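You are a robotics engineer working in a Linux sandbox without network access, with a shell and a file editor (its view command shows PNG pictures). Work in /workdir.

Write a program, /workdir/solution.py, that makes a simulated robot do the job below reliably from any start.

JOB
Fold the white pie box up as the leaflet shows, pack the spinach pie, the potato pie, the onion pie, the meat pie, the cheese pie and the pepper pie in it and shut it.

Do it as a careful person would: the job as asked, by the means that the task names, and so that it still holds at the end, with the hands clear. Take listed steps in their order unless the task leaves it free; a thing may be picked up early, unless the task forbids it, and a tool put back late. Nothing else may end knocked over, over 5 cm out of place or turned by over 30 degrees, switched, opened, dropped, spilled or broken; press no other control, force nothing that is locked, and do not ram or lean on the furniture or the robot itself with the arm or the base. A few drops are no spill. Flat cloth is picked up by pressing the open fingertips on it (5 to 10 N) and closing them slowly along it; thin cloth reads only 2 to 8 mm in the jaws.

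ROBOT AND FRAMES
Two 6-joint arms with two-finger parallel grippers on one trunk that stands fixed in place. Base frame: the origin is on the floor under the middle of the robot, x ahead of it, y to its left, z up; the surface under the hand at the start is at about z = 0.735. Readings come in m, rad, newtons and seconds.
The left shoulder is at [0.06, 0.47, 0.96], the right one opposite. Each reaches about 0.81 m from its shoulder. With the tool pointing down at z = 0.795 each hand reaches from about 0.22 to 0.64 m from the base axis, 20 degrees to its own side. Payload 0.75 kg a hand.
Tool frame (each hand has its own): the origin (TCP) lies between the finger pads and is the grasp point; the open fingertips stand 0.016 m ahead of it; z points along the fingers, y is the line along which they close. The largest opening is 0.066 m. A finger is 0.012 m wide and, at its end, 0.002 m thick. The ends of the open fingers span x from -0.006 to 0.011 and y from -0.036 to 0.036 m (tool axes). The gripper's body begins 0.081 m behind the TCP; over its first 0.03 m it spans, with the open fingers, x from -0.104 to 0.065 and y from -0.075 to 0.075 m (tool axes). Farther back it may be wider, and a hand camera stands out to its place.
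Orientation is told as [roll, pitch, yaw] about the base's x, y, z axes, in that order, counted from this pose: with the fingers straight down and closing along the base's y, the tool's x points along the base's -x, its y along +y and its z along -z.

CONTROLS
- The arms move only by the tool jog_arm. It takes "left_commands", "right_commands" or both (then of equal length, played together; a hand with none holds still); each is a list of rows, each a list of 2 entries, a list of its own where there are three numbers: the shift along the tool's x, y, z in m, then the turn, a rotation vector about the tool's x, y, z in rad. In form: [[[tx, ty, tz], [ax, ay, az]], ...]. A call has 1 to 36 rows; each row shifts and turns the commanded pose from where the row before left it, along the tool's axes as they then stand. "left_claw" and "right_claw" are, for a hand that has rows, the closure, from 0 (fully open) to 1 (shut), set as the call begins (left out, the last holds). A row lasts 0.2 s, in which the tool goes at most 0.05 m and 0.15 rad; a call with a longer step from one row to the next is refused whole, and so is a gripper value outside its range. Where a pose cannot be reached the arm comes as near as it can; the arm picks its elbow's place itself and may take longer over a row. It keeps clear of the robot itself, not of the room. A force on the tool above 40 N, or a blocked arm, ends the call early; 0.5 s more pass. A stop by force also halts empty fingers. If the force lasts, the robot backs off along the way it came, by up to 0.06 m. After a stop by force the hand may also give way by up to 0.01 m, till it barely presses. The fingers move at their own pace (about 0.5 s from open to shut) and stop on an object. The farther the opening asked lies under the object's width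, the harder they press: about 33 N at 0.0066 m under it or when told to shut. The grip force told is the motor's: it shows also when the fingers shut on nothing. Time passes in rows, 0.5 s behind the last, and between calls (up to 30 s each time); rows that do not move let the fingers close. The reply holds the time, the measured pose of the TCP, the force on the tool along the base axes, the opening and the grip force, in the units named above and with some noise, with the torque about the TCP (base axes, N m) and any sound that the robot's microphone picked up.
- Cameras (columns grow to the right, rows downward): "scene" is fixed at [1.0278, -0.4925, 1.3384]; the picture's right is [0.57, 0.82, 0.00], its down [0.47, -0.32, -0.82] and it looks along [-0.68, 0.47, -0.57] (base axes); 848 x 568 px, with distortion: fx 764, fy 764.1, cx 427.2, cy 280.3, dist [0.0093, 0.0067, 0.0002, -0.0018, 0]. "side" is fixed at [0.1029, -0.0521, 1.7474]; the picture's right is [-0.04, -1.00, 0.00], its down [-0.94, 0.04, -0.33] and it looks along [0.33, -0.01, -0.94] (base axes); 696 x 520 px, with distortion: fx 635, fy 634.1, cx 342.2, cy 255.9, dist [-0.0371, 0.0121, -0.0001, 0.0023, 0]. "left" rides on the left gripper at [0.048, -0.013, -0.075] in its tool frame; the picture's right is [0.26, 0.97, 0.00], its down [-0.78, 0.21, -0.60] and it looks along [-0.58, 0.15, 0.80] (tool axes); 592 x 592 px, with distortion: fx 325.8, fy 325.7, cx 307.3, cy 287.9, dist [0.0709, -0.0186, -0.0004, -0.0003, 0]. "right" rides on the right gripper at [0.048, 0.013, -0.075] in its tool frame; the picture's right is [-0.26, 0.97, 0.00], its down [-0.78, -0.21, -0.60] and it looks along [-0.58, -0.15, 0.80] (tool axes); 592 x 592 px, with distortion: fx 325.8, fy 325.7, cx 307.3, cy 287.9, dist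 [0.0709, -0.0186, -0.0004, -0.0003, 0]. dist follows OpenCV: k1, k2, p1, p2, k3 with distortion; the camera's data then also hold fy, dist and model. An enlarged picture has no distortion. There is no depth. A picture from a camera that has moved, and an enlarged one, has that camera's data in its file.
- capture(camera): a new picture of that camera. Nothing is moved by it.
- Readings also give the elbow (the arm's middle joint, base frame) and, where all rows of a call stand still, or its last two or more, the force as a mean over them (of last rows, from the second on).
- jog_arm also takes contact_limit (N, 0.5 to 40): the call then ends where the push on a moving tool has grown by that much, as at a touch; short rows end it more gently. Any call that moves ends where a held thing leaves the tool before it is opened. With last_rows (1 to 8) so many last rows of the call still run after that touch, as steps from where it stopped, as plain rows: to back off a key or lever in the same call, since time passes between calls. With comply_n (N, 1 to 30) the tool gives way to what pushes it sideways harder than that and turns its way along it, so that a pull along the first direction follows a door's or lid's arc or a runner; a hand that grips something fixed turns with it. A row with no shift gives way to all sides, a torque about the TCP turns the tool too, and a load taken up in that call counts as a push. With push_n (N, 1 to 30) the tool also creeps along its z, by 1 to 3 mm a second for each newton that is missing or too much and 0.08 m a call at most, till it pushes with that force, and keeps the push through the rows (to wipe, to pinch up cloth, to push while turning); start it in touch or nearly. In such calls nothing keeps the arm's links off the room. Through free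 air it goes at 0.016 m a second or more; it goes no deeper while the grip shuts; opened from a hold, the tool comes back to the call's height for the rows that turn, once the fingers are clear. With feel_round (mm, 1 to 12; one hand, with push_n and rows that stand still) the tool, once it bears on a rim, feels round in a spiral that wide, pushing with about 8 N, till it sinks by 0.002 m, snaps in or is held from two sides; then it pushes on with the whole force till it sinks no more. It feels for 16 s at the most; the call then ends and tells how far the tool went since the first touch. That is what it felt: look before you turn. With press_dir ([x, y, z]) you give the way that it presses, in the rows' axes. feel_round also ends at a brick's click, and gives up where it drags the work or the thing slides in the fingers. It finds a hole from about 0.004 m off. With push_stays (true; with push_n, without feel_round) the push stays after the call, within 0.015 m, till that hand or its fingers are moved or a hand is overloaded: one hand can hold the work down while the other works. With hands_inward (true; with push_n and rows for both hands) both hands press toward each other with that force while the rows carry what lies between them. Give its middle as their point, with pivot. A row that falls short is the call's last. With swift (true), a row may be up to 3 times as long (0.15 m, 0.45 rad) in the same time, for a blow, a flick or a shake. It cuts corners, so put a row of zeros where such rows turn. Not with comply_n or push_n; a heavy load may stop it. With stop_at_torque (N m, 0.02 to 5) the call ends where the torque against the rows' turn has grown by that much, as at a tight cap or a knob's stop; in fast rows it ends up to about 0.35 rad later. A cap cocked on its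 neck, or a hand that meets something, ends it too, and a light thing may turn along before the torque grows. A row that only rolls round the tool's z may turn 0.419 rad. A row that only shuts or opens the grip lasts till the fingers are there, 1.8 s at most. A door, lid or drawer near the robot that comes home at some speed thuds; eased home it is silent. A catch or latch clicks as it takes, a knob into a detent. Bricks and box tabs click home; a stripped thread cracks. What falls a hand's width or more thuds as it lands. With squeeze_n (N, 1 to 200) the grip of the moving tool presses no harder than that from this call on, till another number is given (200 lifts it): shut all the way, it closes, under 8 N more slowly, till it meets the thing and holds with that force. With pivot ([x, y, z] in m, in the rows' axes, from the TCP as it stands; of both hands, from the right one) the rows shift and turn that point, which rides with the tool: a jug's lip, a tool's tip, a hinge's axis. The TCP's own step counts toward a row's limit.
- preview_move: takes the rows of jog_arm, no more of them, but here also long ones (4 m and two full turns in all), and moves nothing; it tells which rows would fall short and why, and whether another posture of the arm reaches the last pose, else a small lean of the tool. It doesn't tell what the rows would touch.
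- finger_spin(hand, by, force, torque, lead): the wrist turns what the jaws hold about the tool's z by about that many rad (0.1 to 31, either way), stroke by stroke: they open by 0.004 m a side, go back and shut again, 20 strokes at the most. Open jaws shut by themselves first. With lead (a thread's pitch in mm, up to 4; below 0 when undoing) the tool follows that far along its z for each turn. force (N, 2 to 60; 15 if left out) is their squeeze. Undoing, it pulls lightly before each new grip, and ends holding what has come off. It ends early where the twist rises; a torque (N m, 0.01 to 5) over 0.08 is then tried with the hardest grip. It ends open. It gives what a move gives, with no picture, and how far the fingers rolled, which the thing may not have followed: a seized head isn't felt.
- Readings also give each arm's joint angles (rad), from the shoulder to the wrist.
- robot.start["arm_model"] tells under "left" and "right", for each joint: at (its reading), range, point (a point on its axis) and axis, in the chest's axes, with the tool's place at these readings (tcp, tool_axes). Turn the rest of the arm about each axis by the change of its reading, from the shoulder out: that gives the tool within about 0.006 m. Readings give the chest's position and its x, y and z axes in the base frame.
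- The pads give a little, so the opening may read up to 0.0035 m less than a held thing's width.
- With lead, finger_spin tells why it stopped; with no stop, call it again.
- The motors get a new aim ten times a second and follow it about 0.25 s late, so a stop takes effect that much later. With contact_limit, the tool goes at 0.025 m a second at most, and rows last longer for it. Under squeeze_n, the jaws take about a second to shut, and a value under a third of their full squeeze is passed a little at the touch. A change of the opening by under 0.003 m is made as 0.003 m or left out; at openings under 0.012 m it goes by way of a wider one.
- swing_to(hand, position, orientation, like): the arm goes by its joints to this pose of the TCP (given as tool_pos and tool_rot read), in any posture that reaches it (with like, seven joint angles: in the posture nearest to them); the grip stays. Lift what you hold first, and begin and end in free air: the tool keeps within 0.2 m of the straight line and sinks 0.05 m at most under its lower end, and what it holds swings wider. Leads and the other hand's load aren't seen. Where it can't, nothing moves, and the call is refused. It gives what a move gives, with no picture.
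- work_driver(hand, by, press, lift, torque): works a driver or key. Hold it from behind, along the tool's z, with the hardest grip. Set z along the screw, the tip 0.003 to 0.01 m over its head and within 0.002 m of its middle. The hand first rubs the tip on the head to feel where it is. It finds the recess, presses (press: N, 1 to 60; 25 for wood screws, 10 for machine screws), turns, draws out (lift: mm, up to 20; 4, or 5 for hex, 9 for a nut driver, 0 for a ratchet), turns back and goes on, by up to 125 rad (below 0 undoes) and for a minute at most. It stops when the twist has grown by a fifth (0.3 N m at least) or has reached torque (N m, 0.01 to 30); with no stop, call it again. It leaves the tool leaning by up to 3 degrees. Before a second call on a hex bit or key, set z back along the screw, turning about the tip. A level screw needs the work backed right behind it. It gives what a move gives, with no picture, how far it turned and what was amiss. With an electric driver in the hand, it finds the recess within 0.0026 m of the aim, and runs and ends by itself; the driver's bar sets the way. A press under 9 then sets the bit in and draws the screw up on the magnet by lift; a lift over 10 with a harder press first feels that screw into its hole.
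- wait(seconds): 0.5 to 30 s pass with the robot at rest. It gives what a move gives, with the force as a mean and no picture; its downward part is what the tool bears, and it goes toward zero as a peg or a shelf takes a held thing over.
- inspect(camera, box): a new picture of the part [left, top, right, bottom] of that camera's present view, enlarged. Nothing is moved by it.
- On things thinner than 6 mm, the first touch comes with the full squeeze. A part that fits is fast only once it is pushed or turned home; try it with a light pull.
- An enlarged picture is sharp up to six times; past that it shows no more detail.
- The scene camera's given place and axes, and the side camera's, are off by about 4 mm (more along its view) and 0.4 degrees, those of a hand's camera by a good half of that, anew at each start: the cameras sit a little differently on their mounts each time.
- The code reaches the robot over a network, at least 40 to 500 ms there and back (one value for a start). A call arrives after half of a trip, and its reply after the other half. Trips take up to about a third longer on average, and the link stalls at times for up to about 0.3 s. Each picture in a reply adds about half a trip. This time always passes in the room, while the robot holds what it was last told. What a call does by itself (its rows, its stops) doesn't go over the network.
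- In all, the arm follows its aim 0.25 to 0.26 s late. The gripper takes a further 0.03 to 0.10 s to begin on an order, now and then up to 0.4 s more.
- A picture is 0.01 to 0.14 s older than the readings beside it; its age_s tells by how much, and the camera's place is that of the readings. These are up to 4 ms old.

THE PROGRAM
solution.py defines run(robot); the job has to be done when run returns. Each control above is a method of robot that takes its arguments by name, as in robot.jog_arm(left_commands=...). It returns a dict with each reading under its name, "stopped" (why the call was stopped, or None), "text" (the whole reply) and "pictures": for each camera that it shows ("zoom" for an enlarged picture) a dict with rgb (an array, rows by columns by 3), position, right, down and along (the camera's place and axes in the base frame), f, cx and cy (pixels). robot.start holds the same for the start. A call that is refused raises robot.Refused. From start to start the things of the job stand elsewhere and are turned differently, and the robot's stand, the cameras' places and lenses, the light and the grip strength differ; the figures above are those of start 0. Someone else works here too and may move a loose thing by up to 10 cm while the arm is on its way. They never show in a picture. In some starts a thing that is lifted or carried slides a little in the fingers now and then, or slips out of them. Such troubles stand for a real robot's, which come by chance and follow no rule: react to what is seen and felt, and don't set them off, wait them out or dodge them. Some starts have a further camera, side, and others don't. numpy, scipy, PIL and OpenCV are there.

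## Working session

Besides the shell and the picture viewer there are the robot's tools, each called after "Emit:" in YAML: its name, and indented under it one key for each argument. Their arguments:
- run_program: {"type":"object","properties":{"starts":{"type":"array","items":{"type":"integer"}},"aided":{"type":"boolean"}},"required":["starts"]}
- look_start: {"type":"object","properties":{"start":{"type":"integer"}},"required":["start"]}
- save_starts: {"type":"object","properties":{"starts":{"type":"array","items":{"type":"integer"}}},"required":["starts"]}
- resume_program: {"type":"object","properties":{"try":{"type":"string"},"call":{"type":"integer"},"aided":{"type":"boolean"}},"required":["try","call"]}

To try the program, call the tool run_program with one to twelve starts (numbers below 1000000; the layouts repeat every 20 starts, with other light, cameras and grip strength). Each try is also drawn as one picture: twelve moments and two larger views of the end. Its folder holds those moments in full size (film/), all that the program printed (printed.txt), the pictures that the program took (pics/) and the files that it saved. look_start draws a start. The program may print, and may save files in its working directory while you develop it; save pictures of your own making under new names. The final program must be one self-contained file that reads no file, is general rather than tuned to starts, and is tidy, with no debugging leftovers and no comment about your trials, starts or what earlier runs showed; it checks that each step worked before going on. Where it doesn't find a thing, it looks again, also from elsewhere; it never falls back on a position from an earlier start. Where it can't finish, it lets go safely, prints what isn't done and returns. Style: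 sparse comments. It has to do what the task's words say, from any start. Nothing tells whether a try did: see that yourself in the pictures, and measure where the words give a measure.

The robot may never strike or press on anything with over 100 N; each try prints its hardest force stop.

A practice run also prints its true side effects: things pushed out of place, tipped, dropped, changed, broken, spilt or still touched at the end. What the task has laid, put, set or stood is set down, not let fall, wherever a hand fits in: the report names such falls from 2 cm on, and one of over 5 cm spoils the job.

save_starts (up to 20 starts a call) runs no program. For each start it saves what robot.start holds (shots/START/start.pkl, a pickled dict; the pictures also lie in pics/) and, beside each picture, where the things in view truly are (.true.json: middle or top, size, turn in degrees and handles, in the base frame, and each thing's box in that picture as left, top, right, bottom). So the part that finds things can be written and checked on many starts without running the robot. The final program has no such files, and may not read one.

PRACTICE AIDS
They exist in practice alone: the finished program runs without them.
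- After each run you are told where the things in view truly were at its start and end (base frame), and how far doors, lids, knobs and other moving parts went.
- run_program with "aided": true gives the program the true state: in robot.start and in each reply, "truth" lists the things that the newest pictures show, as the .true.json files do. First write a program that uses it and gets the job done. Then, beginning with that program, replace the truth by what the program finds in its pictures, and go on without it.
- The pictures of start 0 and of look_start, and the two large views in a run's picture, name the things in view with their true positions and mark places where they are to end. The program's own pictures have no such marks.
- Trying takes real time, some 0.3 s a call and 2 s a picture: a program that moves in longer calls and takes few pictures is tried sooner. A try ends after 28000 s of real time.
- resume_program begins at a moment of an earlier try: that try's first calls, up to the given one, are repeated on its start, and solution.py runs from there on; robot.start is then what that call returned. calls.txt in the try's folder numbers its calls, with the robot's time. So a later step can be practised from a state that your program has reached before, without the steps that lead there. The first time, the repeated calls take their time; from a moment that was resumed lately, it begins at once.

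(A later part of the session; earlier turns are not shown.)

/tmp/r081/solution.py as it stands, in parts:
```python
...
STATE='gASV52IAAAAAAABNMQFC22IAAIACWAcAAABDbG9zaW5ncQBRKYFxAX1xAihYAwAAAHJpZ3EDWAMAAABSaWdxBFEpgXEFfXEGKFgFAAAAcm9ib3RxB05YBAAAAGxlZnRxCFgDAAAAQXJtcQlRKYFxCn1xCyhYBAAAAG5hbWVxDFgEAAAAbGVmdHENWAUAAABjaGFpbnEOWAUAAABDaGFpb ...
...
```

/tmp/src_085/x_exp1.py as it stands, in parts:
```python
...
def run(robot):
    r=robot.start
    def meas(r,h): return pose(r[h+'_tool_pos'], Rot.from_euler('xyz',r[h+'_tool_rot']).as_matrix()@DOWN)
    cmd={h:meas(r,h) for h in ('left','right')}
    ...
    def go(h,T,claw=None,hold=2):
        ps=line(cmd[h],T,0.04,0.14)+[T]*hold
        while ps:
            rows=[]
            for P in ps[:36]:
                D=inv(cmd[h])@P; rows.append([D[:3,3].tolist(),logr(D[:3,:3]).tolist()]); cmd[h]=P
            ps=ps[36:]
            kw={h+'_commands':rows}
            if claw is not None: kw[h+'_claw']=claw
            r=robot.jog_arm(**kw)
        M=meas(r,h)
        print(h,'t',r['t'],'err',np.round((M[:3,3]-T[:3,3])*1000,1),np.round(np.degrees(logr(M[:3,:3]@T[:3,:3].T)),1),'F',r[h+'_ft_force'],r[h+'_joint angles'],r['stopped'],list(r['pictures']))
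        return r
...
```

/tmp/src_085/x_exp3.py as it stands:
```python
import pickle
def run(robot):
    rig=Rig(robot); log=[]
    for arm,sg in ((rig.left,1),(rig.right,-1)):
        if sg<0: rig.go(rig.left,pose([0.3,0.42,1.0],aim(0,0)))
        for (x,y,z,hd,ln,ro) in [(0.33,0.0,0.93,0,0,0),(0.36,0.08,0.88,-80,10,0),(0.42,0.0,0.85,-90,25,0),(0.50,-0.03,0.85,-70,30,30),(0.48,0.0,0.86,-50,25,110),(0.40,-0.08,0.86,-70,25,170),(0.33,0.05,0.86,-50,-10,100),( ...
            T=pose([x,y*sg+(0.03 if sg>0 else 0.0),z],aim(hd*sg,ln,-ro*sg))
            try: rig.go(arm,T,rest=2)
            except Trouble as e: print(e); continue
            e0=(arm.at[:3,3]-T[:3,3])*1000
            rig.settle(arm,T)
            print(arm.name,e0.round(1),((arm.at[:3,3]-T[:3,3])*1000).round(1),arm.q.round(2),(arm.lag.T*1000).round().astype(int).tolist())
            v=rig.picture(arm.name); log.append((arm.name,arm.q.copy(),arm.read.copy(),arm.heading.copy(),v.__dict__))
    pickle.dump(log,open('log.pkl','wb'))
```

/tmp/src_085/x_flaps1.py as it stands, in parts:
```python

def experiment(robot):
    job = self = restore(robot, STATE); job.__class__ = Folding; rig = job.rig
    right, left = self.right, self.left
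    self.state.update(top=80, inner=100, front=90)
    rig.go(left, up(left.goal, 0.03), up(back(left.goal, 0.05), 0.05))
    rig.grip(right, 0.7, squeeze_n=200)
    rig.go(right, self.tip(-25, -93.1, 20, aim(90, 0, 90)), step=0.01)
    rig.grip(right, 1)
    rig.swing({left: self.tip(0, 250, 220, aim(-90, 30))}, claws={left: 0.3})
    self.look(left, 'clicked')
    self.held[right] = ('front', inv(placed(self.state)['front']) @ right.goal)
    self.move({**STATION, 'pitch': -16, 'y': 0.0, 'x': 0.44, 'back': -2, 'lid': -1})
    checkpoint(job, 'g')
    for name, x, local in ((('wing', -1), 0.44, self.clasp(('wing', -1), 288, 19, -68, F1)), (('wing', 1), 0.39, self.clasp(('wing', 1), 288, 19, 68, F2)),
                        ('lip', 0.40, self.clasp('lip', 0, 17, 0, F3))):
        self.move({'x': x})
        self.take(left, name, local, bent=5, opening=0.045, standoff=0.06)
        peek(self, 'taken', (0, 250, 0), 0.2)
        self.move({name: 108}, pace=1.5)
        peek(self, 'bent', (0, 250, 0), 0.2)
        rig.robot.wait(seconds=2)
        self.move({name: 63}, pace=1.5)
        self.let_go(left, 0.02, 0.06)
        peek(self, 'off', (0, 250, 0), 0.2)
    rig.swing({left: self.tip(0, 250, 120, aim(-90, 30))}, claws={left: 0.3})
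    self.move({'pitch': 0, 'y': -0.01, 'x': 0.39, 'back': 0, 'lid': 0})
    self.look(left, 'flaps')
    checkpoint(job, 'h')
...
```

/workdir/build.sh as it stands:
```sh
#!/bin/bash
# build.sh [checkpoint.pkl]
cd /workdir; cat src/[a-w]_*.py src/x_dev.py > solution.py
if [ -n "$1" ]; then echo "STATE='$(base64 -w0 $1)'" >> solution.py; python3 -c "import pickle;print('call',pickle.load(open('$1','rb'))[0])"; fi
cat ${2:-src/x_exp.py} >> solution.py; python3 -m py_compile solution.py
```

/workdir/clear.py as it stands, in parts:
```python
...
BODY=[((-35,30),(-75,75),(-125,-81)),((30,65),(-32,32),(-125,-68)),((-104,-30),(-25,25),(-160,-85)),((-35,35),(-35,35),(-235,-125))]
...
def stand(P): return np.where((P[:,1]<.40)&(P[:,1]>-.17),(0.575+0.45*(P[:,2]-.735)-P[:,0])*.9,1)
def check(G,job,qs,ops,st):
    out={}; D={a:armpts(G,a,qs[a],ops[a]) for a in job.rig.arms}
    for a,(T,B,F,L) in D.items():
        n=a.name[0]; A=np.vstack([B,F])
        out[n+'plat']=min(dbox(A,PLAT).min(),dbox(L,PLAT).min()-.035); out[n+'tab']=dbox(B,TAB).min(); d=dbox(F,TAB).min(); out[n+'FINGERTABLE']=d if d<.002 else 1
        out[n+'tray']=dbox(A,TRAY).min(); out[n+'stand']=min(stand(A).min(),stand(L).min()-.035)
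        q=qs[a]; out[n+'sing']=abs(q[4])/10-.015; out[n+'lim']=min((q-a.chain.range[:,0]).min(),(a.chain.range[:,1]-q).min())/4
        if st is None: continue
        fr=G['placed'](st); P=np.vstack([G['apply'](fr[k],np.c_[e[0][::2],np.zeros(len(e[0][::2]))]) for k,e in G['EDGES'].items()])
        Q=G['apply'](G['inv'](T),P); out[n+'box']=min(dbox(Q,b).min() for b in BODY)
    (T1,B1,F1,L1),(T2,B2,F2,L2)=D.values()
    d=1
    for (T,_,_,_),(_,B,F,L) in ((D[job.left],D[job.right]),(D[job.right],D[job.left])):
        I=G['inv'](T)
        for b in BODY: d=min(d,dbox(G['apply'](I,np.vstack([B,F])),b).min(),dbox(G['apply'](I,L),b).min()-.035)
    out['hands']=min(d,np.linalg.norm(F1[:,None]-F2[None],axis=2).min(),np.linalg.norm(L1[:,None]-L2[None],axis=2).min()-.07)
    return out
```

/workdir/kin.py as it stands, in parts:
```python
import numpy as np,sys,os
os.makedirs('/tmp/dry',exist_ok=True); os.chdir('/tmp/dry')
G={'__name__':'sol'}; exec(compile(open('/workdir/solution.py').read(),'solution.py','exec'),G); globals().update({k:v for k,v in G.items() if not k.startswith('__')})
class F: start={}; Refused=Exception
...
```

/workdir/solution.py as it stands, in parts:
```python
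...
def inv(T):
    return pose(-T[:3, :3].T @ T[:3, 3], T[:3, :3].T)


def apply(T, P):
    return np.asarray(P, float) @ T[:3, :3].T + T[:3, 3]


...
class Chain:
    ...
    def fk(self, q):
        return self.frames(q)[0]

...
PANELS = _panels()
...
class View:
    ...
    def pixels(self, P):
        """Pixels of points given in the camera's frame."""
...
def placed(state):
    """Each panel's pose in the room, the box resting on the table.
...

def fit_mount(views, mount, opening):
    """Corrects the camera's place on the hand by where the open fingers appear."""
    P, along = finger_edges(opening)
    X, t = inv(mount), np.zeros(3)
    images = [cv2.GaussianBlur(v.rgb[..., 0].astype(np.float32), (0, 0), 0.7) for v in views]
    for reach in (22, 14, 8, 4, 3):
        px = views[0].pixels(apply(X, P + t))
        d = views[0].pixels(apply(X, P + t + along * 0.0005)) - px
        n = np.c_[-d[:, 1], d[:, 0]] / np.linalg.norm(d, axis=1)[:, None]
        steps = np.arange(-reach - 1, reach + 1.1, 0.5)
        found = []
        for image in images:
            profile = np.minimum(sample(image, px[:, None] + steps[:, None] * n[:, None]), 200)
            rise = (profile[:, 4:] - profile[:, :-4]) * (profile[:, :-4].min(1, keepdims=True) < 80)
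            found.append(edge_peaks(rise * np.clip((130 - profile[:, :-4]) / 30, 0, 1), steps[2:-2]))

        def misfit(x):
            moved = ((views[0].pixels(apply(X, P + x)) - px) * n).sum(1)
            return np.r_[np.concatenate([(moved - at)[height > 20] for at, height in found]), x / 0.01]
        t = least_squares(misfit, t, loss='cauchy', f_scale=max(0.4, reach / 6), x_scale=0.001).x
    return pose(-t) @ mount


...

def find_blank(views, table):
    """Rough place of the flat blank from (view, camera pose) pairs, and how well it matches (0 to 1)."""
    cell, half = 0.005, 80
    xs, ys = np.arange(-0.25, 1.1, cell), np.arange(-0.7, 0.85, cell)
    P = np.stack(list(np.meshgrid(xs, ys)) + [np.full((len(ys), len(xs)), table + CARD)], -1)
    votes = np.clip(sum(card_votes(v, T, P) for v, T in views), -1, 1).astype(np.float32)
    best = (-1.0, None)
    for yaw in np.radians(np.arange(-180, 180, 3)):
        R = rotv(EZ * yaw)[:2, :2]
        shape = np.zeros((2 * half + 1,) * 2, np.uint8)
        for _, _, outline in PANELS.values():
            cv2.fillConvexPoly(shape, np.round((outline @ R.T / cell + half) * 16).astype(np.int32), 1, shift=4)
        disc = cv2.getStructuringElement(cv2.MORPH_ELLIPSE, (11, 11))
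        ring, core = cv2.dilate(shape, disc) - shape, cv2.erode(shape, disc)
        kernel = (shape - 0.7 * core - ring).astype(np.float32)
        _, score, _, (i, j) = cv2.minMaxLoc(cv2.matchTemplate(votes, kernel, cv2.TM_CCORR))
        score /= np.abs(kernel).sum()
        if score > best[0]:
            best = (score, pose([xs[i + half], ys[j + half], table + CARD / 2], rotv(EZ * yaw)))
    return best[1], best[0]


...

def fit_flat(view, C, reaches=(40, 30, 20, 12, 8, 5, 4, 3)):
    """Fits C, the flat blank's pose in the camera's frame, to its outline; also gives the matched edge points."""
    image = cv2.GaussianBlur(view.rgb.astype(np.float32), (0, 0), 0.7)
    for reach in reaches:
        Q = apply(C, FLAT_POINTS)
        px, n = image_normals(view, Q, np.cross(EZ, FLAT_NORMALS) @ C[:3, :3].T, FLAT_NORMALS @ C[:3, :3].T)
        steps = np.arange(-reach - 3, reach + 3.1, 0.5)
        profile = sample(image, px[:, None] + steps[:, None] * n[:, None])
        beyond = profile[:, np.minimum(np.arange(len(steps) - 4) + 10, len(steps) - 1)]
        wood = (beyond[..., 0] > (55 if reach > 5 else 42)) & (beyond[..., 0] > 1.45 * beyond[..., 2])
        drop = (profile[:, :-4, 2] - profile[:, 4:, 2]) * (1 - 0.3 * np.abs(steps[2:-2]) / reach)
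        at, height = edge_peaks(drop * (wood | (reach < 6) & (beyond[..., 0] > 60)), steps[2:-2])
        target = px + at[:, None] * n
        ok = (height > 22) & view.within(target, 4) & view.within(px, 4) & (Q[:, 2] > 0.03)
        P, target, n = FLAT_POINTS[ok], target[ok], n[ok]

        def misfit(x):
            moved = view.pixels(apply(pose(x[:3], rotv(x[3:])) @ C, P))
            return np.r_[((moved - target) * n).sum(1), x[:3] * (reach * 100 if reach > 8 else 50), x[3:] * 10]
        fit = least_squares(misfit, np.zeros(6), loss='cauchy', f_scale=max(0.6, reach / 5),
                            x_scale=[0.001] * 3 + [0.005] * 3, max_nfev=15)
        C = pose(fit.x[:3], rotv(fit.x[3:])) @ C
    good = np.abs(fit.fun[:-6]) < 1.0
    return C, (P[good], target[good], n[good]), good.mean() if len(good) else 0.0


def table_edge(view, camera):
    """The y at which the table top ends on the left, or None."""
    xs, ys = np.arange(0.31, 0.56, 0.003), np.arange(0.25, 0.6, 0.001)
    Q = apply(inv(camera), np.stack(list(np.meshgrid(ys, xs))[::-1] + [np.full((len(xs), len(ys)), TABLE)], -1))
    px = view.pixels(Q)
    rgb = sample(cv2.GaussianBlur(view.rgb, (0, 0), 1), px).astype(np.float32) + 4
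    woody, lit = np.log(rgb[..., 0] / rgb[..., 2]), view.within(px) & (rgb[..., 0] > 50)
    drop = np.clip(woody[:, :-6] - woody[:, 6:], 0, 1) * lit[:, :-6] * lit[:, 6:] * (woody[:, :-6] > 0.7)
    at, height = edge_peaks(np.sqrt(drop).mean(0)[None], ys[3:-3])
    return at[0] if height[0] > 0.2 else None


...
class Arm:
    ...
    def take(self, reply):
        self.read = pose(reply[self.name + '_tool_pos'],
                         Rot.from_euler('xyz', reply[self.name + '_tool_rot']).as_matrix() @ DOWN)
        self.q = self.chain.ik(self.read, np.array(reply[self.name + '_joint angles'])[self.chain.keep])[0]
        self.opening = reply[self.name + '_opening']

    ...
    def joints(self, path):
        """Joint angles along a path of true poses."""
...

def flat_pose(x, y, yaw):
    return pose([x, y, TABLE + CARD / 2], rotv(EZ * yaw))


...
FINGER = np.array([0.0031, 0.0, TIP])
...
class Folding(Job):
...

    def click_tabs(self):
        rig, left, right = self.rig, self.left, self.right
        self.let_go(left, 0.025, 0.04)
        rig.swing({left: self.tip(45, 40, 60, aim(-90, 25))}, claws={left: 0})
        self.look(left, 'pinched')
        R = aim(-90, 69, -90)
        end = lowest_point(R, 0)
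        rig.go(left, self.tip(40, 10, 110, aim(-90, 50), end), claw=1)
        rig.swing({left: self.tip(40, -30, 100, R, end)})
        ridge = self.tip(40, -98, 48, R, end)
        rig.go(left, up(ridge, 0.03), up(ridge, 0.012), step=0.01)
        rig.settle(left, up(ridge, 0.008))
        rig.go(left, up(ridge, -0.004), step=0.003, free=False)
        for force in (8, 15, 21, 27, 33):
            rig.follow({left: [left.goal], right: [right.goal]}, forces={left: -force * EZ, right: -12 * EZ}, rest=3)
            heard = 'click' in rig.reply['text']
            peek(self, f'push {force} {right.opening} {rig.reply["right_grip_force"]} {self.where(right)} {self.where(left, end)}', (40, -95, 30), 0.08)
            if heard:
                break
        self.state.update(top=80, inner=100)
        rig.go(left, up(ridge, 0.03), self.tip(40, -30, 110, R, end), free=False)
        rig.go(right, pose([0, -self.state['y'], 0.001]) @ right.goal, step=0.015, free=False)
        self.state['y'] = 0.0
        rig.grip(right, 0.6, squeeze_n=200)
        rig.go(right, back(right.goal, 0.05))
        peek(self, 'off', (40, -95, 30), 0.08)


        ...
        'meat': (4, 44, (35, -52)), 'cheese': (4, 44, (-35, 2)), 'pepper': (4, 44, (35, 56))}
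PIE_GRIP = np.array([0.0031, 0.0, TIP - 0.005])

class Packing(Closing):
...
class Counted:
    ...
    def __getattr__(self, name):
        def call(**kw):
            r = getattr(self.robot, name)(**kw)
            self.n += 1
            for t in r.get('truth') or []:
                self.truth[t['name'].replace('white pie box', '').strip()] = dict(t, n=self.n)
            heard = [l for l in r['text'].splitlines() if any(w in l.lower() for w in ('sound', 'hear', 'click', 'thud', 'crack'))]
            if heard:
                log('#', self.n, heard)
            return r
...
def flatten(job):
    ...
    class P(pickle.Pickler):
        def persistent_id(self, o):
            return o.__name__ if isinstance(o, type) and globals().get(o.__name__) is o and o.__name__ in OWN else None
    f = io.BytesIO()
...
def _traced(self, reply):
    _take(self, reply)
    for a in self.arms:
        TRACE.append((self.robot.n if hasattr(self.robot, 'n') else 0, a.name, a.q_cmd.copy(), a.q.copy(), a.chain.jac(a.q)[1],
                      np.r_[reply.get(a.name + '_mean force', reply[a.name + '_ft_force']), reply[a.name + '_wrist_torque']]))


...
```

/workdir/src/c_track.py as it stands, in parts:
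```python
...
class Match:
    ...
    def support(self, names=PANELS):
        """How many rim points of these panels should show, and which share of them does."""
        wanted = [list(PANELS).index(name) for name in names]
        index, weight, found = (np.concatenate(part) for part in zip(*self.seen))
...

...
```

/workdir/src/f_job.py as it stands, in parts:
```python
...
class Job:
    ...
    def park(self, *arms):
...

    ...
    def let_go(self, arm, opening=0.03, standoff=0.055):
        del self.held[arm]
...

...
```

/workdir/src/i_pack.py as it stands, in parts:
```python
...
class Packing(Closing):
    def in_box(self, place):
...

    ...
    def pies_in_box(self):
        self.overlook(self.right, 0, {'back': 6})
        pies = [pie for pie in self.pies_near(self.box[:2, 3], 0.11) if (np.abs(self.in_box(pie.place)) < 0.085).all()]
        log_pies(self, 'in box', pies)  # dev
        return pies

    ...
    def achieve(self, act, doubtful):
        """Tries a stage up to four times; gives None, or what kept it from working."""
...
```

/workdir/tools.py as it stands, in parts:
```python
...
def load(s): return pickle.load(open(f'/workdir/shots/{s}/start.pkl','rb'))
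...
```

```bash
cd /workdir && df -h . | tail -1 && du -sh runs && mkdir -p /tmp/old_x && mv src/x_exp1.py src/x_exp2.py src/x_exp3.py src/x_flaps1.py src/x_flaps2.py src/x_fork.py src/x_fric.py /tmp/old_x/ && cp src/x_dev.py src/x_exp.py dry.py /tmp/old_x/
cat > src/x_dev.py <<'EOF'


import pickle, base64, time, io, traceback
from PIL import Image
LOG = open('log.txt', 'w')
np.set_printoptions(suppress=True, precision=1, linewidth=200)
PEEK = True


def log(*a):
    print(*a, file=LOG, flush=True)


class Counted:
    def __init__(self, robot, n=0):
        self.robot, self.n, self.start, self.Refused, self.truth, self.t = robot, n, robot.start, robot.Refused, {}, 0

    def __getattr__(self, name):
        def call(**kw):
            r = getattr(self.robot, name)(**kw)
            self.n += 1
            self.t = r.get('t', self.t)
            for t in r.get('truth') or []:
                self.truth[t['name'].replace('white pie box', '').strip()] = dict(t, n=self.n)
            heard = [l for l in r['text'].splitlines() if any(w in l.lower() for w in ('sound', 'hear', 'click', 'thud', 'crack'))]
            if heard:
                log('#', self.n, heard)
            return r
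        return call


OWN = ('Job', 'Folding', 'Closing', 'Packing', 'Rig', 'Arm', 'Chain', 'View')


def checkpoint(job, name):
    robot, job.rig.robot = job.rig.robot, None
    reply, job.rig.reply = job.rig.reply, None
    for v in job.fixed.values():
        v.rgb = None

    class P(pickle.Pickler):
        def persistent_id(self, o):
            return o.__name__ if isinstance(o, type) and globals().get(o.__name__) is o and o.__name__ in OWN else None
    f = io.BytesIO()
    P(f, 2).dump(job)
    pickle.dump((robot.n, f.getvalue()), open(f'ck_{name}.pkl', 'wb'))
    job.rig.robot, job.rig.reply = robot, reply
    log('CHECKPOINT', name, robot.n, 't', round(robot.t))


def restore(robot, text):
    class U(pickle.Unpickler):
        def persistent_load(self, name):
            return globals()[name]
    n, blob = pickle.loads(base64.b64decode(text))
    job = U(io.BytesIO(blob)).load()
    job.rig.robot, job.rig.reply = Counted(robot, n), robot.start
    return job


NAMES = {'front wall': 'front', 'wall top': 'top', 'inner wall': 'inner', 'back wall': 'back', 'lid': 'lid', 'lid flap': 'lip'}
for _s, _n in ((-1, 'left'), (1, 'right')):
    NAMES.update({_n + ' side': ('side', _s), _n + ' front ear': ('ear', _s), _n + ' back ear': ('heel', _s), _n + ' lid wing': ('wing', _s)})


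def short(state, least=1.5):
    out = []
    for k, v in state.items():
        v = v * (1000 if k in ('x', 'y', 'rise') else 1)
        if abs(v) > least or k in ('x', 'y', 'yaw'):
            out.append(f"{k if isinstance(k, str) else k[0] + '-+'[k[1] > 0]}={v:.0f}")
    return ' '.join(out)


def truestate(job, truth=None, n=None):
    if truth is None:
        truth, n = job.rig.robot.truth, job.rig.robot.n
    if '' not in truth or truth['']['n'] < n - 6:
        return {}
    t = truth['']
    state = {NAMES[k]: v['now'] for k, v in truth.items() if k in NAMES and v['n'] >= n - 4}
    base = {**job.state, **state}
    parts = [(NAMES[k], np.array(v['pivot'])) for k, v in truth.items() if k in NAMES and v['n'] >= t['n'] - 3 and
             (NAMES[k] in ('front', 'top', 'inner', 'back', 'lid', 'lip') or NAMES[k][0] == 'side')]
    keys = ('x', 'y', 'yaw', 'roll', 'pitch')

    def misfit(x):
        F = placed({**base, **dict(zip(keys, x)), 'rise': x[5]})
        R = F['floor'][:3, :3]
        return np.r_[np.concatenate([F['floor'][:3, 3] - t['centre']] + [apply(F[k], PANELS[k][1][0]) - p for k, p in parts]) * 1000,
                     (x[2] - t['yaw']) * (t['tilt'] < 30), (np.degrees(np.arccos(min(1, R[2, 2]))) - t['tilt']) * (t['tilt'] > 0), np.array(x[3:5]) * (3 if t['tilt'] == 0 else 0.001)]
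    x = least_squares(misfit, [*t['centre'][:2], t['yaw'], base.get('roll', 0) + .01, base.get('pitch', 0) + .01, 0], x_scale=[.001, .001, 1, 1, 1, .001], max_nfev=12).x
    state = {**dict(zip(keys, x)), 'rise': x[5] if x[5] > 0.0015 else 0, **state}
    if t['tilt'] == 0:
        state.update(roll=0, pitch=0)
    return state


def peek(job, tag, centre=(0, 0, 0), span=0.2, cam='side'):
    """Enlarged picture round a point of the box, and the true angles."""
    r = job.rig.robot
    if not PEEK:
        return log('@', r.n, tag)
    cam = cam if cam in job.fixed else 'scene'
    v = job.fixed[cam]
    Q = apply(inv(v.T), apply(job.box, np.array(centre) / 1000))
    c, w = v.pixels(Q), v.f[0] * span / Q[2]
    box = [int(max(0, c[0] - w)), int(max(0, c[1] - w * .75)), int(min(v.size[0], c[0] + w)), int(min(v.size[1], c[1] + w * .75))]
    try:
        im = r.inspect(camera=cam, box=box)['pictures']['zoom']['rgb'].copy()
    except r.Refused:
        return log('@', r.n, tag, 'no picture')
    cv2.putText(im, f'{r.n} {tag}', (5, 22), 0, 0.7, (0, 255, 0), 2)
    Image.fromarray(im).save(f'peek_{r.n:04d}.jpg', quality=88)
    log('@', r.n, tag, '|', short(truestate(job)))


def where(job, arm, point=FINGER):
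    return (apply(inv(job.box) @ arm.at, point) * 1000).round().astype(int)


def log_stop(reply):
    if reply['stopped']:
        log('STOPPED', reply['stopped'][:200])


def packed_view(v, camera):
    return dict(png=cv2.imencode('.png', v.rgb)[1], f=v.f, c=v.c, dist=v.dist, T=v.T, camera=camera)


def log_look(job, arm, sights, state, spread, match):
    r = job.rig.robot
    true = truestate(job)
    count, share = match.support()
    log('look', r.n, arm.name[0], f'{count:.0f} {share:.2f}', 'CHG', short({k: match.state[k] - state[k] for k in spread}, 3.5),
        *(('ERR', short({k: match.state[k] - true[k] for k in spread if k in true}, 3.5)) if true else ('NOW', short(match.state))))
    pickle.dump(dict(views=[dict(packed_view(s.view, s.camera), slack=s.slack[[0, 3]]) for s in sights], arm=arm.name, n=r.n, state=dict(state), spread=spread,
                     got=match.state, share=share, true=true, held=bool(job.held)), open(f'rec_{r.n:04d}.pkl', 'wb'))


def log_pies(job, tag, pies):
    r, out = job.rig.robot, []
    true = {k[:-4]: t for k, t in r.truth.items() if k.endswith(' pie') and t['n'] >= r.n - 6}
    for pie in pies:
        text = f'{pie.name[:3]}({pie.score:.2f} ' + ('%.0f,%.0f' % tuple(job.in_box(pie.place) * 1000) if tag == 'in box' else '%.0f,%.0f' % tuple(pie.place * 1000))
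        if true:
            name = min(true, key=lambda k: np.linalg.norm(true[k]['centre'][:2] - pie.place))
            text += ' e%.0f,%.0f' % tuple((pie.place - true[name]['centre'][:2]) * 1000) + ('' if name == pie.name else ' IS ' + name) + (f' tilt{true[name]["tilt"]}' if true[name]['tilt'] > 5 else '')
        out.append(text + ')')
    log('pies', r.n, tag, *out)
    for k, counter in enumerate({id(p.counter): p.counter for p in pies}.values()):
        pickle.dump(dict(view=packed_view(counter.view, counter.camera), true=true, tag=tag, state=dict(job.state)), open(f'pie_{r.n:04d}_{k}.pkl', 'wb'))


def run(robot):
    try:
        experiment(robot)
    except Exception:
        log(traceback.format_exc())
        print('EXC')
EOF
cat > src/x_exp.py <<'EOF'


def experiment(robot):
    if 'STATE' in globals():
        job = restore(robot, STATE)
    else:
        job = Packing(Counted(robot))
        job.done = 0
    stages = job.stages()
    for k in range(job.done, min(len(stages), globals().get('UNTIL', 99))):
        name, act, doubtful = stages[k]
        log('STAGE', k, name)
        reason = job.achieve(act, doubtful)
        if reason:
            return print('STOP', k, reason)
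        job.done = k + 1
        log('STATE', short(job.state))
        checkpoint(job, f'{k + 1}')
    job.park(job.left, job.right)
    print('DONE')
EOF
cat > final.sh <<'EOF'
#!/bin/bash
cd /workdir; cat src/[a-w]_*.py | grep -v '# dev$' > solution.py; python3 -m py_compile solution.py; wc solution.py
EOF
chmod +x final.sh
cat > dry.py <<'EOF'
# kinematic dry run: python3 dry.py [shot]
import os,sys,pickle,numpy as np
sys.path.insert(0,'/workdir'); import clear,tools
os.makedirs('/tmp/dry',exist_ok=True); os.chdir('/tmp/dry')
SHOT=int(sys.argv[1]) if len(sys.argv)>1 else 0
src=open('/workdir/solution.py').read()
G={'__name__':'sol'}; exec(compile(src,'solution.py','exec'),G)
TR=tools.truth(SHOT)
class Refused(Exception): pass
class Fake:
    Refused=Refused; start=tools.load(SHOT); n=0; rows=0; pics=0; op={}
    def reply(self,text=''):
        r={'t':0,'text':text,'stopped':None,'pictures':{**self.start['pictures'],'zoom':self.start['pictures']['scene']}}
        for a in JOB.rig.arms:
            T=a.chain.fk(a.q_goal); q=np.zeros(7); q[a.chain.keep]=a.q_goal
            r[a.name+'_tool_pos']=T[:3,3]; r[a.name+'_tool_rot']=G['Rot'].from_matrix(T[:3,:3]@G['DOWN']).as_euler('xyz')
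            r[a.name+'_joint angles']=q; r[a.name+'_opening']=self.op.get(a.name,a.opening)
            r[a.name+'_ft_force']=np.zeros(3); r[a.name+'_grip_force']=0; r[a.name+'_wrist_torque']=np.zeros(3)
        return r
    def jog_arm(self,**k):
        self.n+=1; self.rows+=max(len(k.get(h+'_commands',[])) for h in('left','right'))
        for h in('left','right'):
            if h+'_claw' in k: self.op[h]=0.066*(1-k[h+'_claw']) if k[h+'_claw']<1 else {3:0.04,40:0.008,12:0.008,6:0.015}.get(k.get('squeeze_n'),0.002)
        fr=sys._getframe(1); names=[]
        while fr: names.append(fr.f_code.co_name); fr=fr.f_back
        return self.reply('click, click' if 'click_tabs' in names and 'left_commands' in k and 'right_commands' in k else '')
    def wait(self,**k): self.n+=1; return self.reply()
    def capture(self,**k): self.n+=1; self.pics+=1; return self.reply()
    inspect=capture
P=G['Packing']; _i=P.__init__
def init(self,robot):
    global JOB
    _i(self,robot); JOB=self
P.__init__=init
_r=G['restore']
def restore(robot,text):
    global JOB
    JOB=_r(robot,text); return JOB
G['restore']=restore
def quiet(*a,**k):
    if a and a[0] in('TROUBLE','STAGE'): print('#',*a)
for name in('checkpoint','peek','log_pies'): G[name]=lambda *a,**k:None
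G['log']=quiet
B=TR['white pie box']; BLANK=G['flat_pose'](*B['centre'][:2],np.radians(B['yaw']))
G['find_blank']=lambda v:BLANK; G['fit_flat']=lambda v,C:(C,(np.zeros((99,3)),0,0),1); G['fit_mount']=lambda v,m,o:m
G['Survey'].add=lambda *a:True; G['Survey'].solve=lambda *a:0
G['Job'].calibrate_fixed=lambda *a:None
G['table_edge']=lambda *a:float(os.environ.get('EDGE',0.415))
def look(self,*a,**k): f.n+=3; f.pics+=3
G['Job'].look=look
PIES={k[:-4]:[np.array(t['centre'][:2]),t['yaw']] for k,t in TR.items() if k.endswith(' pie')}
class Counter:
    def __init__(s,*a): pass
    def make(s,k): return G['Pie'](k,G['PIES'][k][0],PIES[k][0],PIES[k][1],1.0,s)
    def pies(s,c,half): return [s.make(k) for k in PIES if np.abs(PIES[k][0]-c).max()<half]
    def fit(s,c): s.__class__.last=min(PIES,key=lambda k:np.linalg.norm(PIES[k][0]-c)); return s.make(s.last)
    def clutter(s,xy): return np.mean([np.linalg.norm(xy[0]-p[0],axis=1)<.027 for p in PIES.values()])*6
G['Counter']=Counter
_s=P.set_down
def set_down(self,goal): _s(self,goal); PIES[Counter.last][0]=G['apply'](goal,G['PIE_GRIP'])[:2]
P.set_down=set_down
_m=G['Job'].move
def move(self,*ch,**k):
    global MOVE
    MOVE=(dict(self.state),ch); r=_m(self,*ch,**k); MOVE=None; return r
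MOVE=None; G['Job'].move=move
_p=G['Rig'].play
def play(self,joints,claws=None,*a,**k):
    n=max(len(q) for q in joints.values()); worst={}
    ops={m:(0.066*(1-claws[m]) if claws and m in claws else m.opening) for m in self.arms}
    prev={m:m.q_goal for m in self.arms}; jump=0
    fr=sys._getframe(1); where=[]
    while fr and fr.f_code.co_name!='<module>':
        if fr.f_code.co_name not in('follow','go','settle','move'): where.append((fr.f_code.co_name,fr.f_lineno))
        fr=fr.f_back
    swing=where[0][0]=='swing'
    for i in range(n):
        qs={m:(joints[m][min(i,len(joints[m])-1)] if m in joints else m.q_goal) for m in self.arms}
        jump=max(jump,*[np.abs(qs[m]-prev[m]).max() for m in qs]); prev=qs
        st=JOB.state if not MOVE else G['between'](MOVE[0],MOVE[1][0],(i+1)/n) if len(MOVE[1])==1 else None
        for key,v in clear.check(G,JOB,qs,ops,st if JOB.state['x'] else None,joints if swing else ()).items(): worst[key]=min(worst.get(key,9),v)
    bad={key:round(v*1000) for key,v in worst.items() if v<float(os.environ.get('GAP',0.011))}
    if jump>0.3: bad['jump']=round(jump,2)
    if bad: print('tight',' '.join(f'{a}:{b}' for a,b in [w for w in where if w[0] not in('swing','grip','shut_')][:3]),bad)
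    return _p(self,joints,claws,*a,**k)
G['Rig'].play=play
f=Fake(); G['experiment'](f); print('dry ok',f.n,'calls',f.rows,'rows',f.pics,'pics')
EOF
python3 - <<'EOF'
s=open('/workdir/clear.py').read()
s=s.replace("def check(G,job,qs,ops,st):","def check(G,job,qs,ops,st,free=()):")
s=s.replace("for b in BODY)\n    (T1","for b in BODY)\n        if a in free: out[n+'FINGERBOX']=np.linalg.norm(F[:,None]-P[None],axis=2).min()-.004\n    (T1")
open('/workdir/clear.py','w').write(s)
EOF
./build.sh; time python3 dry.py 0 2>&1 | tail -70
```

```text
/dev/vda        252G  3.8G   78G   5% /
2.1G	runs
# STAGE 0 measuring the flat box
# STAGE 1 folding the sides up
tight take:1168 take_lip:1291 raise_sides:1319 {'lFINGERTABLE': -17}
tight take:1169 take_lip:1291 raise_sides:1319 {'lFINGERTABLE': -5}
tight take_lip:1292 raise_sides:1319 achieve:1840 {'lFINGERTABLE': 2}
tight raise_far_side:1296 raise_sides:1321 achieve:1840 {'ltab': 10}
tight raise_far_side:1304 raise_sides:1321 achieve:1840 {'ltab': 10}
tight raise_near_side:1310 raise_sides:1322 achieve:1840 {'rtab': 5}
# STAGE 2 folding the back ears in
# STAGE 3 folding the front ears in
# TROUBLE the right hand cannot reach [0.064, 0.261, 0.93]
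# STAGE 4 rolling the front
tight take:1168 take_wall:1335 close_front:1479 {'lsing': 8}
tight take:1169 take_wall:1335 close_front:1479 {'lsing': 9}
tight roll_front:1428 close_front:1484 achieve:1840 {'rtray': 0}
tight approach:1120 click_tabs:1450 close_front:1486 {'lFINGERBOX': 8}
tight click_tabs:1460 close_front:1486 achieve:1840 {'ltab': 11}
tight click_tabs:1464 close_front:1486 achieve:1840 {'ltab': 11}
# STAGE 5 folding the flaps of the lid
tight approach:1120 take:1165 bend_flaps:1519 {'lFINGERBOX': 1}
tight approach:1120 take:1165 bend_flaps:1519 {'lstand': 9}
tight take:1168 bend_flaps:1519 fold_flaps:1558 {'lstand': 8}
tight crease_flap:1546 fold_flaps:1564 achieve:1840 {'lFINGERTABLE': 0}
# STAGE 6 raising the back and the lid
tight raise_lid:1587 achieve:1840 experiment:2030 {'jump': np.float64(0.34)}
tight push_lid:1578 raise_lid:1600 achieve:1840 {'lbox': -23}
# TROUBLE the right hand cannot reach [0.044, 0.266, 0.93]
tight approach:1120 overlook:1128 achieve:1838 {'lFINGERBOX': -2}
tight park:1028 achieve:1839 experiment:2030 {'lFINGERBOX': -2}
tight push_lid:1578 raise_lid:1600 achieve:1840 {'lbox': -23}
# TROUBLE the right hand cannot reach [0.044, 0.266, 0.93]
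tight approach:1120 overlook:1128 achieve:1838 {'lFINGERBOX': -2}
tight park:1028 achieve:1839 experiment:2030 {'lFINGERBOX': -2}
tight push_lid:1578 raise_lid:1600 achieve:1840 {'lbox': -23}
# TROUBLE the right hand cannot reach [0.044, 0.266, 0.93]
tight approach:1120 overlook:1128 achieve:1838 {'lFINGERBOX': -2}
tight park:1028 achieve:1839 experiment:2030 {'lFINGERBOX': -2}
tight push_lid:1578 raise_lid:1600 achieve:1840 {'lbox': -23}
# TROUBLE the right hand cannot reach [0.044, 0.266, 0.93]
STOP 6 the right hand cannot reach [0.044, 0.266, 0.93]
dry ok 454 calls 2536 rows 123 pics
real	0m22.401s
user	0m19.951s
sys	0m2.355s
```

```bash
cd /workdir && python3 - <<'EOF'
s=open('dry.py').read()
s=s.replace("G['fit_mount']=lambda v,m,o:m","G['fit_mount']=lambda v,m,o:sys._getframe(1).f_locals['arm'].mount")
open('dry.py','w').write(s)
EOF
time python3 dry.py 0 2>&1 | tail -70
```

```text
# STAGE 0 measuring the flat box
# STAGE 1 folding the sides up
tight take:1168 take_lip:1291 raise_sides:1319 {'lFINGERTABLE': -17}
tight take:1169 take_lip:1291 raise_sides:1319 {'lFINGERTABLE': -5}
tight take_lip:1292 raise_sides:1319 achieve:1840 {'lFINGERTABLE': 2}
tight raise_far_side:1296 raise_sides:1321 achieve:1840 {'ltab': 10}
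tight raise_far_side:1304 raise_sides:1321 achieve:1840 {'ltab': 10}
tight raise_near_side:1310 raise_sides:1322 achieve:1840 {'rtab': 5}
# STAGE 2 folding the back ears in
# STAGE 3 folding the front ears in
# STAGE 4 rolling the front
tight take:1168 take_wall:1335 close_front:1479 {'lsing': 8}
tight take:1169 take_wall:1335 close_front:1479 {'lsing': 9}
tight roll_front:1428 close_front:1484 achieve:1840 {'rtray': 0}
tight approach:1120 click_tabs:1450 close_front:1486 {'lFINGERBOX': 8}
tight click_tabs:1460 close_front:1486 achieve:1840 {'ltab': 11}
tight click_tabs:1464 close_front:1486 achieve:1840 {'ltab': 11}
# STAGE 5 folding the flaps of the lid
tight approach:1120 take:1165 bend_flaps:1519 {'lFINGERBOX': 1}
tight approach:1120 take:1165 bend_flaps:1519 {'lstand': 9}
tight take:1168 bend_flaps:1519 fold_flaps:1558 {'lstand': 8}
tight crease_flap:1546 fold_flaps:1564 achieve:1840 {'lFINGERTABLE': 0}
# STAGE 6 raising the back and the lid
tight raise_lid:1587 achieve:1840 experiment:2030 {'jump': np.float64(0.34)}
tight push_lid:1578 raise_lid:1600 achieve:1840 {'lbox': -23}
# STAGE 7 packing the pies
tight pick:1758 pack:1781 pack_pies:1812 {'rtray': -17}
tight pick:1760 pack:1781 pack_pies:1812 {'rtray': -17}
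tight shut:915 pick:1762 pack:1781 {'rtray': -17}
tight pack:1784 pack_pies:1812 achieve:1840 {'rtray': -17}
tight pack:1788 pack_pies:1812 achieve:1840 {'rtray': 2}
tight pick:1758 pack:1781 pack_pies:1812 {'rtray': -17}
tight pick:1760 pack:1781 pack_pies:1812 {'rtray': -17}
tight shut:915 pick:1762 pack:1781 {'rtray': -17}
tight pack:1784 pack_pies:1812 achieve:1840 {'rtray': -17}
tight pack:1788 pack_pies:1812 achieve:1840 {'rtray': 2}
tight pick:1758 pack:1781 pack_pies:1812 {'rtray': -17}
tight pick:1760 pack:1781 pack_pies:1812 {'rtray': -17}
tight shut:915 pick:1762 pack:1781 {'rtray': -17}
tight pack:1784 pack_pies:1812 achieve:1840 {'rtray': -17}
tight pack:1788 pack_pies:1812 achieve:1840 {'rtray': 2}
tight pick:1758 pack:1781 pack_pies:1812 {'rtray': -17}
tight pick:1760 pack:1781 pack_pies:1812 {'rtray': -17}
tight shut:915 pick:1762 pack:1781 {'rtray': -17}
tight pack:1784 pack_pies:1812 achieve:1840 {'rtray': -17}
tight pack:1788 pack_pies:1812 achieve:1840 {'rtray': 2}
tight pick:1758 pack:1781 pack_pies:1812 {'rtray': -17}
tight pick:1760 pack:1781 pack_pies:1812 {'rtray': -17}
tight shut:915 pick:1762 pack:1781 {'rtray': -17}
tight pack:1784 pack_pies:1812 achieve:1840 {'rtray': -17}
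tight pack:1788 pack_pies:1812 achieve:1840 {'rtray': 2}
tight pick:1758 pack:1781 pack_pies:1812 {'rtray': -17}
tight pick:1760 pack:1781 pack_pies:1812 {'rtray': -17}
tight shut:915 pick:1762 pack:1781 {'rtray': -17}
tight pack:1784 pack_pies:1812 achieve:1840 {'rtray': -17}
tight pack:1788 pack_pies:1812 achieve:1840 {'rtray': 2}
# STAGE 8 shutting the lid
tight tuck_lid:1625 shut:1655 achieve:1840 {'rtray': 6}
DONE
dry ok 524 calls 2634 rows 178 pics
real	0m24.086s
user	0m21.465s
sys	0m2.447s
```

```bash
cd /workdir && sed -n '1587p;1600p;1519p' solution.py; sed -n 1,110p /tmp/src_085/h_lid.py
```

```text
            self.take(left, name, self.clasp(name, *FLAPS[name].bending), angle=5, opening=0.045, standoff=0.06)
            self.move(dict(back=73, lid=6), pace=1.2)
        self.push_lid((60, 70), (dict(back=72, lid=8), 80, 80), (dict(back=45, lid=4), 100, 85), count=4)


WALL = ('side', -1)
LID_UP = dict(pitch=-16, back=-2, lid=-1)
FLAT = ((55, 22, 21), (45, 30, 21), (35, 35, 20), (25, 33, 17), (16, 24, 15), (16, 8, 13))
PARTLY = FLAT[:3] + ((29, 35, 18),)


class Closing(Folding):
    def bend_flaps(self):
        rig, left, right = self.rig, self.left, self.right
        rig.swing({left: self.tip(0, 250, 220, aim(-90, 30))}, claws={left: 0.3})
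        self.take(right, WALL, self.clasp(WALL, 62, 18, 25, -1), opening=0.04)
        self.move({**STATION, **LID_UP, 'y': 0.0, 'x': 0.44})
        peek(self, 'pitched', (0, 100, 0), 0.3)
        for name, x, along, radius, skew, flip in ((('wing', -1), 0.44, 288, 19, -68, -1), (('wing', 1), 0.39, 288, 19, 68, 1),
                                                   ('lip', 0.40, 0, 17, 0, -1)):
            self.move({'x': x})
            self.take(left, name, self.clasp(name, along, radius, skew, flip), bent=5, opening=0.045, standoff=0.06)
            self.move({name: 108}, pace=1.5)
            rig.robot.wait(seconds=2)
            self.move({name: 63}, pace=1.5)
            self.let_go(left, 0.02, 0.06)
            self.state[name] = 57
            peek(self, 'off', (0, 100, 0), 0.3)
        rig.swing({left: self.tip(0, 250, 120, aim(-90, 30))}, claws={left: 0.3})
        self.move({'pitch': 0, 'y': -0.01, 'x': 0.39, 'back': 0, 'lid': 0, 'rise': 0})

    def crease_flap(self, name, along, skew, flip, strokes=FLAT):
        """One finger stands on the lid while the other closes over the flap and lays it flat."""
        rig, arm = self.rig, self.left

        def stand(opening, tilt):
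            anchor = min(42, 57.5 - 35 * np.cos(np.radians(self.state[name])))
            R = (placed({**self.state, name: 90 + tilt})[name] @ self.clasp(name, along, 20, skew, flip))[:3, :3]
            spot = apply(placed(self.state)['lid'] @ crease(name, along), [-anchor / 1000, 0, CARD / 2])
            return pose(spot - R @ lowest_point(R, opening / 1000), R)
        rig.swing({arm: up(stand(66, 15), 0.06)}, claws={arm: 0})
        self.look(arm, 'flap')
        self.state['rise'] = 0
        rig.go(arm, up(stand(66, 15), 0.04), up(stand(66, 15), 0.008), step=0.012)
        rig.go(arm, stand(66, 15), step=0.004, free=False)
        inward = -(placed(self.state)['lid'] @ crease(name, along))[:3, 0]
        rig.go(arm, arm.goal, force=-20 * EZ, rest=2)
        for opening, tilt, force in strokes:
            rig.go(arm, stand(opening, tilt), step=0.008, claw=1 - opening / 66, force=2 * inward - force * EZ)
        peek(self, 'flat', (0, 100, 0), 0.3)
        rig.robot.wait(seconds=4)
        rig.go(arm, arm.goal, force=-5 * EZ)
        rig.go(arm, up(stand(50, 10), 0.01), up(stand(50, 10), 0.06), claw=1 - 50 / 66, free=False)
        self.state[name] = 97 if strokes is FLAT else 70

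    def crease_flaps(self):
        for name, along, skew, flip, strokes in ((('wing', -1), 240, -15, 1, FLAT), (('wing', 1), 235, -18, -1, FLAT),
                                                 ('lip', 0, 0, 1, PARTLY)):
            self.overlook(self.left, 240)
            self.crease_flap(name, along, skew, flip, strokes)
        self.overlook(self.left, 240)

    def behind(self, state, radius, lean):
        return self.against('lid', state, rotv(EZ * np.radians(state['yaw'])) @ aim(-90, lean), 0, radius, 0.04, finger=0)

    def push_lid(self, start, *stops, count=6, **options):
        """The left fingertips push the lid from behind; a stop is a change of state, their radius and their lean."""
        paths = {self.left: [], **{arm: [] for arm in self.held}}
        for change, *end in stops:
            for s in np.linspace(0, 1, count + 1)[1:]:
                state = between(self.state, change, s)
                paths[self.left].append(self.behind(state, *(np.array(start) * (1 - s) + s * np.array(end))))
                for arm, (panel, local) in self.held.items():
                    paths[arm].append(placed(state)[panel] @ local)
            self.state, start = state, end
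        self.rig.follow(paths, free=False, **options)

    def raise_lid(self):
        rig, left, right, wing = self.rig, self.left, self.right, ('wing', -1)
        self.let_go(right, 0.04, 0.06)
        self.press({right: (20, -38, aim(88, 21))}, 10, 0.066)
        self.take(left, wing, self.clasp(wing, 250, 18, -40, 1), bent=96 - self.state[wing], opening=0.04, look=False)
        self.move(dict(back=73, lid=6), pace=1.2)
        peek(self, 'lifted', (0, 100, 50), 0.25)
        rig.robot.wait(seconds=2)
        self.move(dict(back=36, lid=2), pace=1.5)
        self.let_go(left, 0.025, 0.05)
        peek(self, 'off', (0, 100, 50), 0.25)
        rig.swing({left: self.tip(0, 400, 220, aim(-90, 55))}, claws={left: 0.4})
        self.state.update(back=23, lid=0)
        self.look(left, 'lifted')
        if self.state['back'] < 18:
            raise Trouble('low')
        under = up(self.behind(self.state, 160, 75), -0.012)
        rig.swing({left: pose(EY * 0.08) @ under})
        rig.go(left, under)
        self.push_lid((160, 75), (dict(back=72, lid=10), 110, 80), (dict(back=92, lid=10), 60, 70))
        peek(self, 'up', (0, 100, 50), 0.25)
        rig.robot.wait(seconds=4)
        self.push_lid((60, 70), (dict(back=72, lid=8), 80, 80), (dict(back=45, lid=4), 100, 85), count=4)
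        rig.go(left, pose(EY * 0.1) @ left.goal)
        self.lift(right)
        self.state.update(back=52, lid=5)
        peek(self, 'off', (0, 100, 50), 0.25)

    def shut(self):
        rig, left, right = self.rig, self.left, self.right
        horn = self.tip(0, -92, 37, aim(90, 45, 90))
        rig.swing({right: back(horn, 0.06), left: self.behind({**self.state, 'back': self.state['back'] - 20}, 165, 80)}, claws={right: 1 - 36 / 66, left: 0.4})
        rig.go(right, back(horn, 0.025), horn, step=0.012)
        rig.settle(right, horn)
        rig.grip(right, 1, squeeze_n=6, rows=7)
        log(self.where(right), right.opening)
```

```bash
cd /workdir && sed -i 's/self.let_go(left, 0.02, 0.06)\n            self.state\[name\] = 57/X/' src/h_lid.py && python3 - <<'EOF'
s=open('src/h_lid.py').read()
s=s.replace("""            self.let_go(left, 0.02, 0.06)
            self.state[name] = 57""","""            self.let_go(left, 0.02, 0.075)
            self.state[name] = 57""")
open('src/h_lid.py','w').write(s)
EOF
./build.sh; (for s in 1 3 5 7 9 11 13 15 17 19; do python3 dry.py $s > /tmp/dry_$s.txt 2>&1; done) & (for s in 0 2 4 6 8 10 12 14 16 18; do python3 dry.py $s > /tmp/dry_$s.txt 2>&1; done); wait; cat /tmp/dry_*.txt | grep -v "^# STAGE" | grep -v "'rtray': -1[5-9]}" | sed -E 's/[0-9]+ calls.*//' | sort | uniq -c | sort -k2 | cut -c1-170
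```

```text
     20 DONE
     20 dry ok 
     20 tight approach:1120 click_tabs:1450 close_front:1486 {'lFINGERBOX': 8}
     20 tight approach:1120 take:1165 bend_flaps:1519 {'lFINGERBOX': 1}
     20 tight approach:1120 take:1165 bend_flaps:1519 {'lstand': 9}
     20 tight click_tabs:1460 close_front:1486 achieve:1840 {'ltab': 11}
     20 tight click_tabs:1464 close_front:1486 achieve:1840 {'ltab': 11}
     20 tight crease_flap:1546 fold_flaps:1564 achieve:1840 {'lFINGERTABLE': 0}
      1 tight drag:1262 take_lip:1283 raise_sides:1319 {'lstand': -13}
      1 tight drag:1262 take_lip:1283 raise_sides:1319 {'lstand': -6}
      1 tight drag:1262 take_lip:1283 raise_sides:1319 {'rtray': -10}
      1 tight pack:1784 pack_pies:1812 achieve:1840 {'rtray': -12}
      1 tight pack:1784 pack_pies:1812 achieve:1840 {'rtray': -17, 'rstand': -32}
      1 tight pack:1784 pack_pies:1812 achieve:1840 {'rtray': -17, 'rstand': -40}
      1 tight pack:1784 pack_pies:1812 achieve:1840 {'rtray': -17, 'rstand': -47}
      1 tight pack:1788 pack_pies:1812 achieve:1840 {'rtray': 2, 'rstand': -25}
      1 tight pack:1788 pack_pies:1812 achieve:1840 {'rtray': 2, 'rstand': -33}
      1 tight pack:1788 pack_pies:1812 achieve:1840 {'rtray': 2, 'rstand': -39}
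    117 tight pack:1788 pack_pies:1812 achieve:1840 {'rtray': 2}
      1 tight pick:1749 pack:1781 pack_pies:1812 {'rstand': 11}
      1 tight pick:1751 pack:1781 pack_pies:1812 {'rstand': -12}
      1 tight pick:1751 pack:1781 pack_pies:1812 {'rstand': -16}
      1 tight pick:1751 pack:1781 pack_pies:1812 {'rstand': -18}
      1 tight pick:1751 pack:1781 pack_pies:1812 {'rstand': 11}
      1 tight pick:1758 pack:1781 pack_pies:1812 {'rtray': -17, 'rstand': -35}
      1 tight pick:1758 pack:1781 pack_pies:1812 {'rtray': -17, 'rstand': -43}
      1 tight pick:1758 pack:1781 pack_pies:1812 {'rtray': -17, 'rstand': -50}
      1 tight pick:1758 pack:1781 pack_pies:1812 {'rtray': -17, 'rstand': 11}
      1 tight pick:1758 pack:1781 pack_pies:1812 {'rtray': -17, 'rstand': 9}
      1 tight pick:1760 pack:1781 pack_pies:1812 {'rplat': 9, 'rtray': -7}
      1 tight pick:1760 pack:1781 pack_pies:1812 {'rtray': -17, 'rstand': -35}
      1 tight pick:1760 pack:1781 pack_pies:1812 {'rtray': -17, 'rstand': -43}
      1 tight pick:1760 pack:1781 pack_pies:1812 {'rtray': -17, 'rstand': -50}
      1 tight pick:1760 pack:1781 pack_pies:1812 {'rtray': -17, 'rstand': 11}
      1 tight pick:1760 pack:1781 pack_pies:1812 {'rtray': -17, 'rstand': 9}
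      1 tight pick:1760 pack:1781 pack_pies:1812 {'rtray': -7}
      1 tight press:1215 drag:1257 take_lip:1283 {'lstand': 11}
      1 tight press:1215 drag:1257 take_lip:1283 {'lstand': 5}
      1 tight press:1216 drag:1257 take_lip:1283 {'lstand': -20}
      1 tight press:1216 drag:1257 take_lip:1283 {'lstand': -26}
      1 tight press:1216 drag:1257 take_lip:1283 {'lstand': 0}
      1 tight press:1216 drag:1257 take_lip:1283 {'rtray': 5}
      1 tight press:1216 drag:1257 take_lip:1283 {'rtray': 9}
      1 tight press:1217 drag:1257 take_lip:1283 {'lstand': -20}
      1 tight press:1217 drag:1257 take_lip:1283 {'lstand': -26}
      1 tight press:1217 drag:1257 take_lip:1283 {'lstand': 0}
      1 tight press:1217 drag:1257 take_lip:1283 {'rtray': 5}
      1 tight press:1217 drag:1257 take_lip:1283 {'rtray': 9}
     20 tight push_lid:1578 raise_lid:1600 achieve:1840 {'lbox': -23}
     20 tight raise_far_side:1296 raise_sides:1321 achieve:1840 {'ltab': 10}
     20 tight raise_far_side:1304 raise_sides:1321 achieve:1840 {'ltab': 10}
      6 tight raise_lid:1587 achieve:1840 experiment:2030 {'jump': np.float64(0.33)}
     14 tight raise_lid:1587 achieve:1840 experiment:2030 {'jump': np.float64(0.34)}
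     20 tight raise_near_side:1310 raise_sides:1322 achieve:1840 {'rtab': 5}
     20 tight roll_front:1428 close_front:1484 achieve:1840 {'rtray': 0}
      1 tight shut:915 pick:1762 pack:1781 {'rplat': 9, 'rtray': -7}
      1 tight shut:915 pick:1762 pack:1781 {'rtray': -17, 'rstand': -35}
      1 tight shut:915 pick:1762 pack:1781 {'rtray': -17, 'rstand': -43}
      1 tight shut:915 pick:1762 pack:1781 {'rtray': -17, 'rstand': -50}
      1 tight shut:915 pick:1762 pack:1781 {'rtray': -17, 'rstand': 11}
      1 tight shut:915 pick:1762 pack:1781 {'rtray': -17, 'rstand': 9}
      1 tight shut:915 pick:1762 pack:1781 {'rtray': -7}
     20 tight take:1168 bend_flaps:1519 fold_flaps:1558 {'lstand': 8}
     20 tight take:1168 take_lip:1291 raise_sides:1319 {'lFINGERTABLE': -17}
     20 tight take:1168 take_wall:1335 close_front:1479 {'lsing': 8}
     20 tight take:1169 take_lip:1291 raise_sides:1319 {'lFINGERTABLE': -5}
     20 tight take:1169 take_wall:1335 close_front:1479 {'lsing': 9}
     20 tight take_lip:1292 raise_sides:1319 achieve:1840 {'lFINGERTABLE': 2}
     20 tight tuck_lid:1625 shut:1655 achieve:1840 {'rtray': 6}
```

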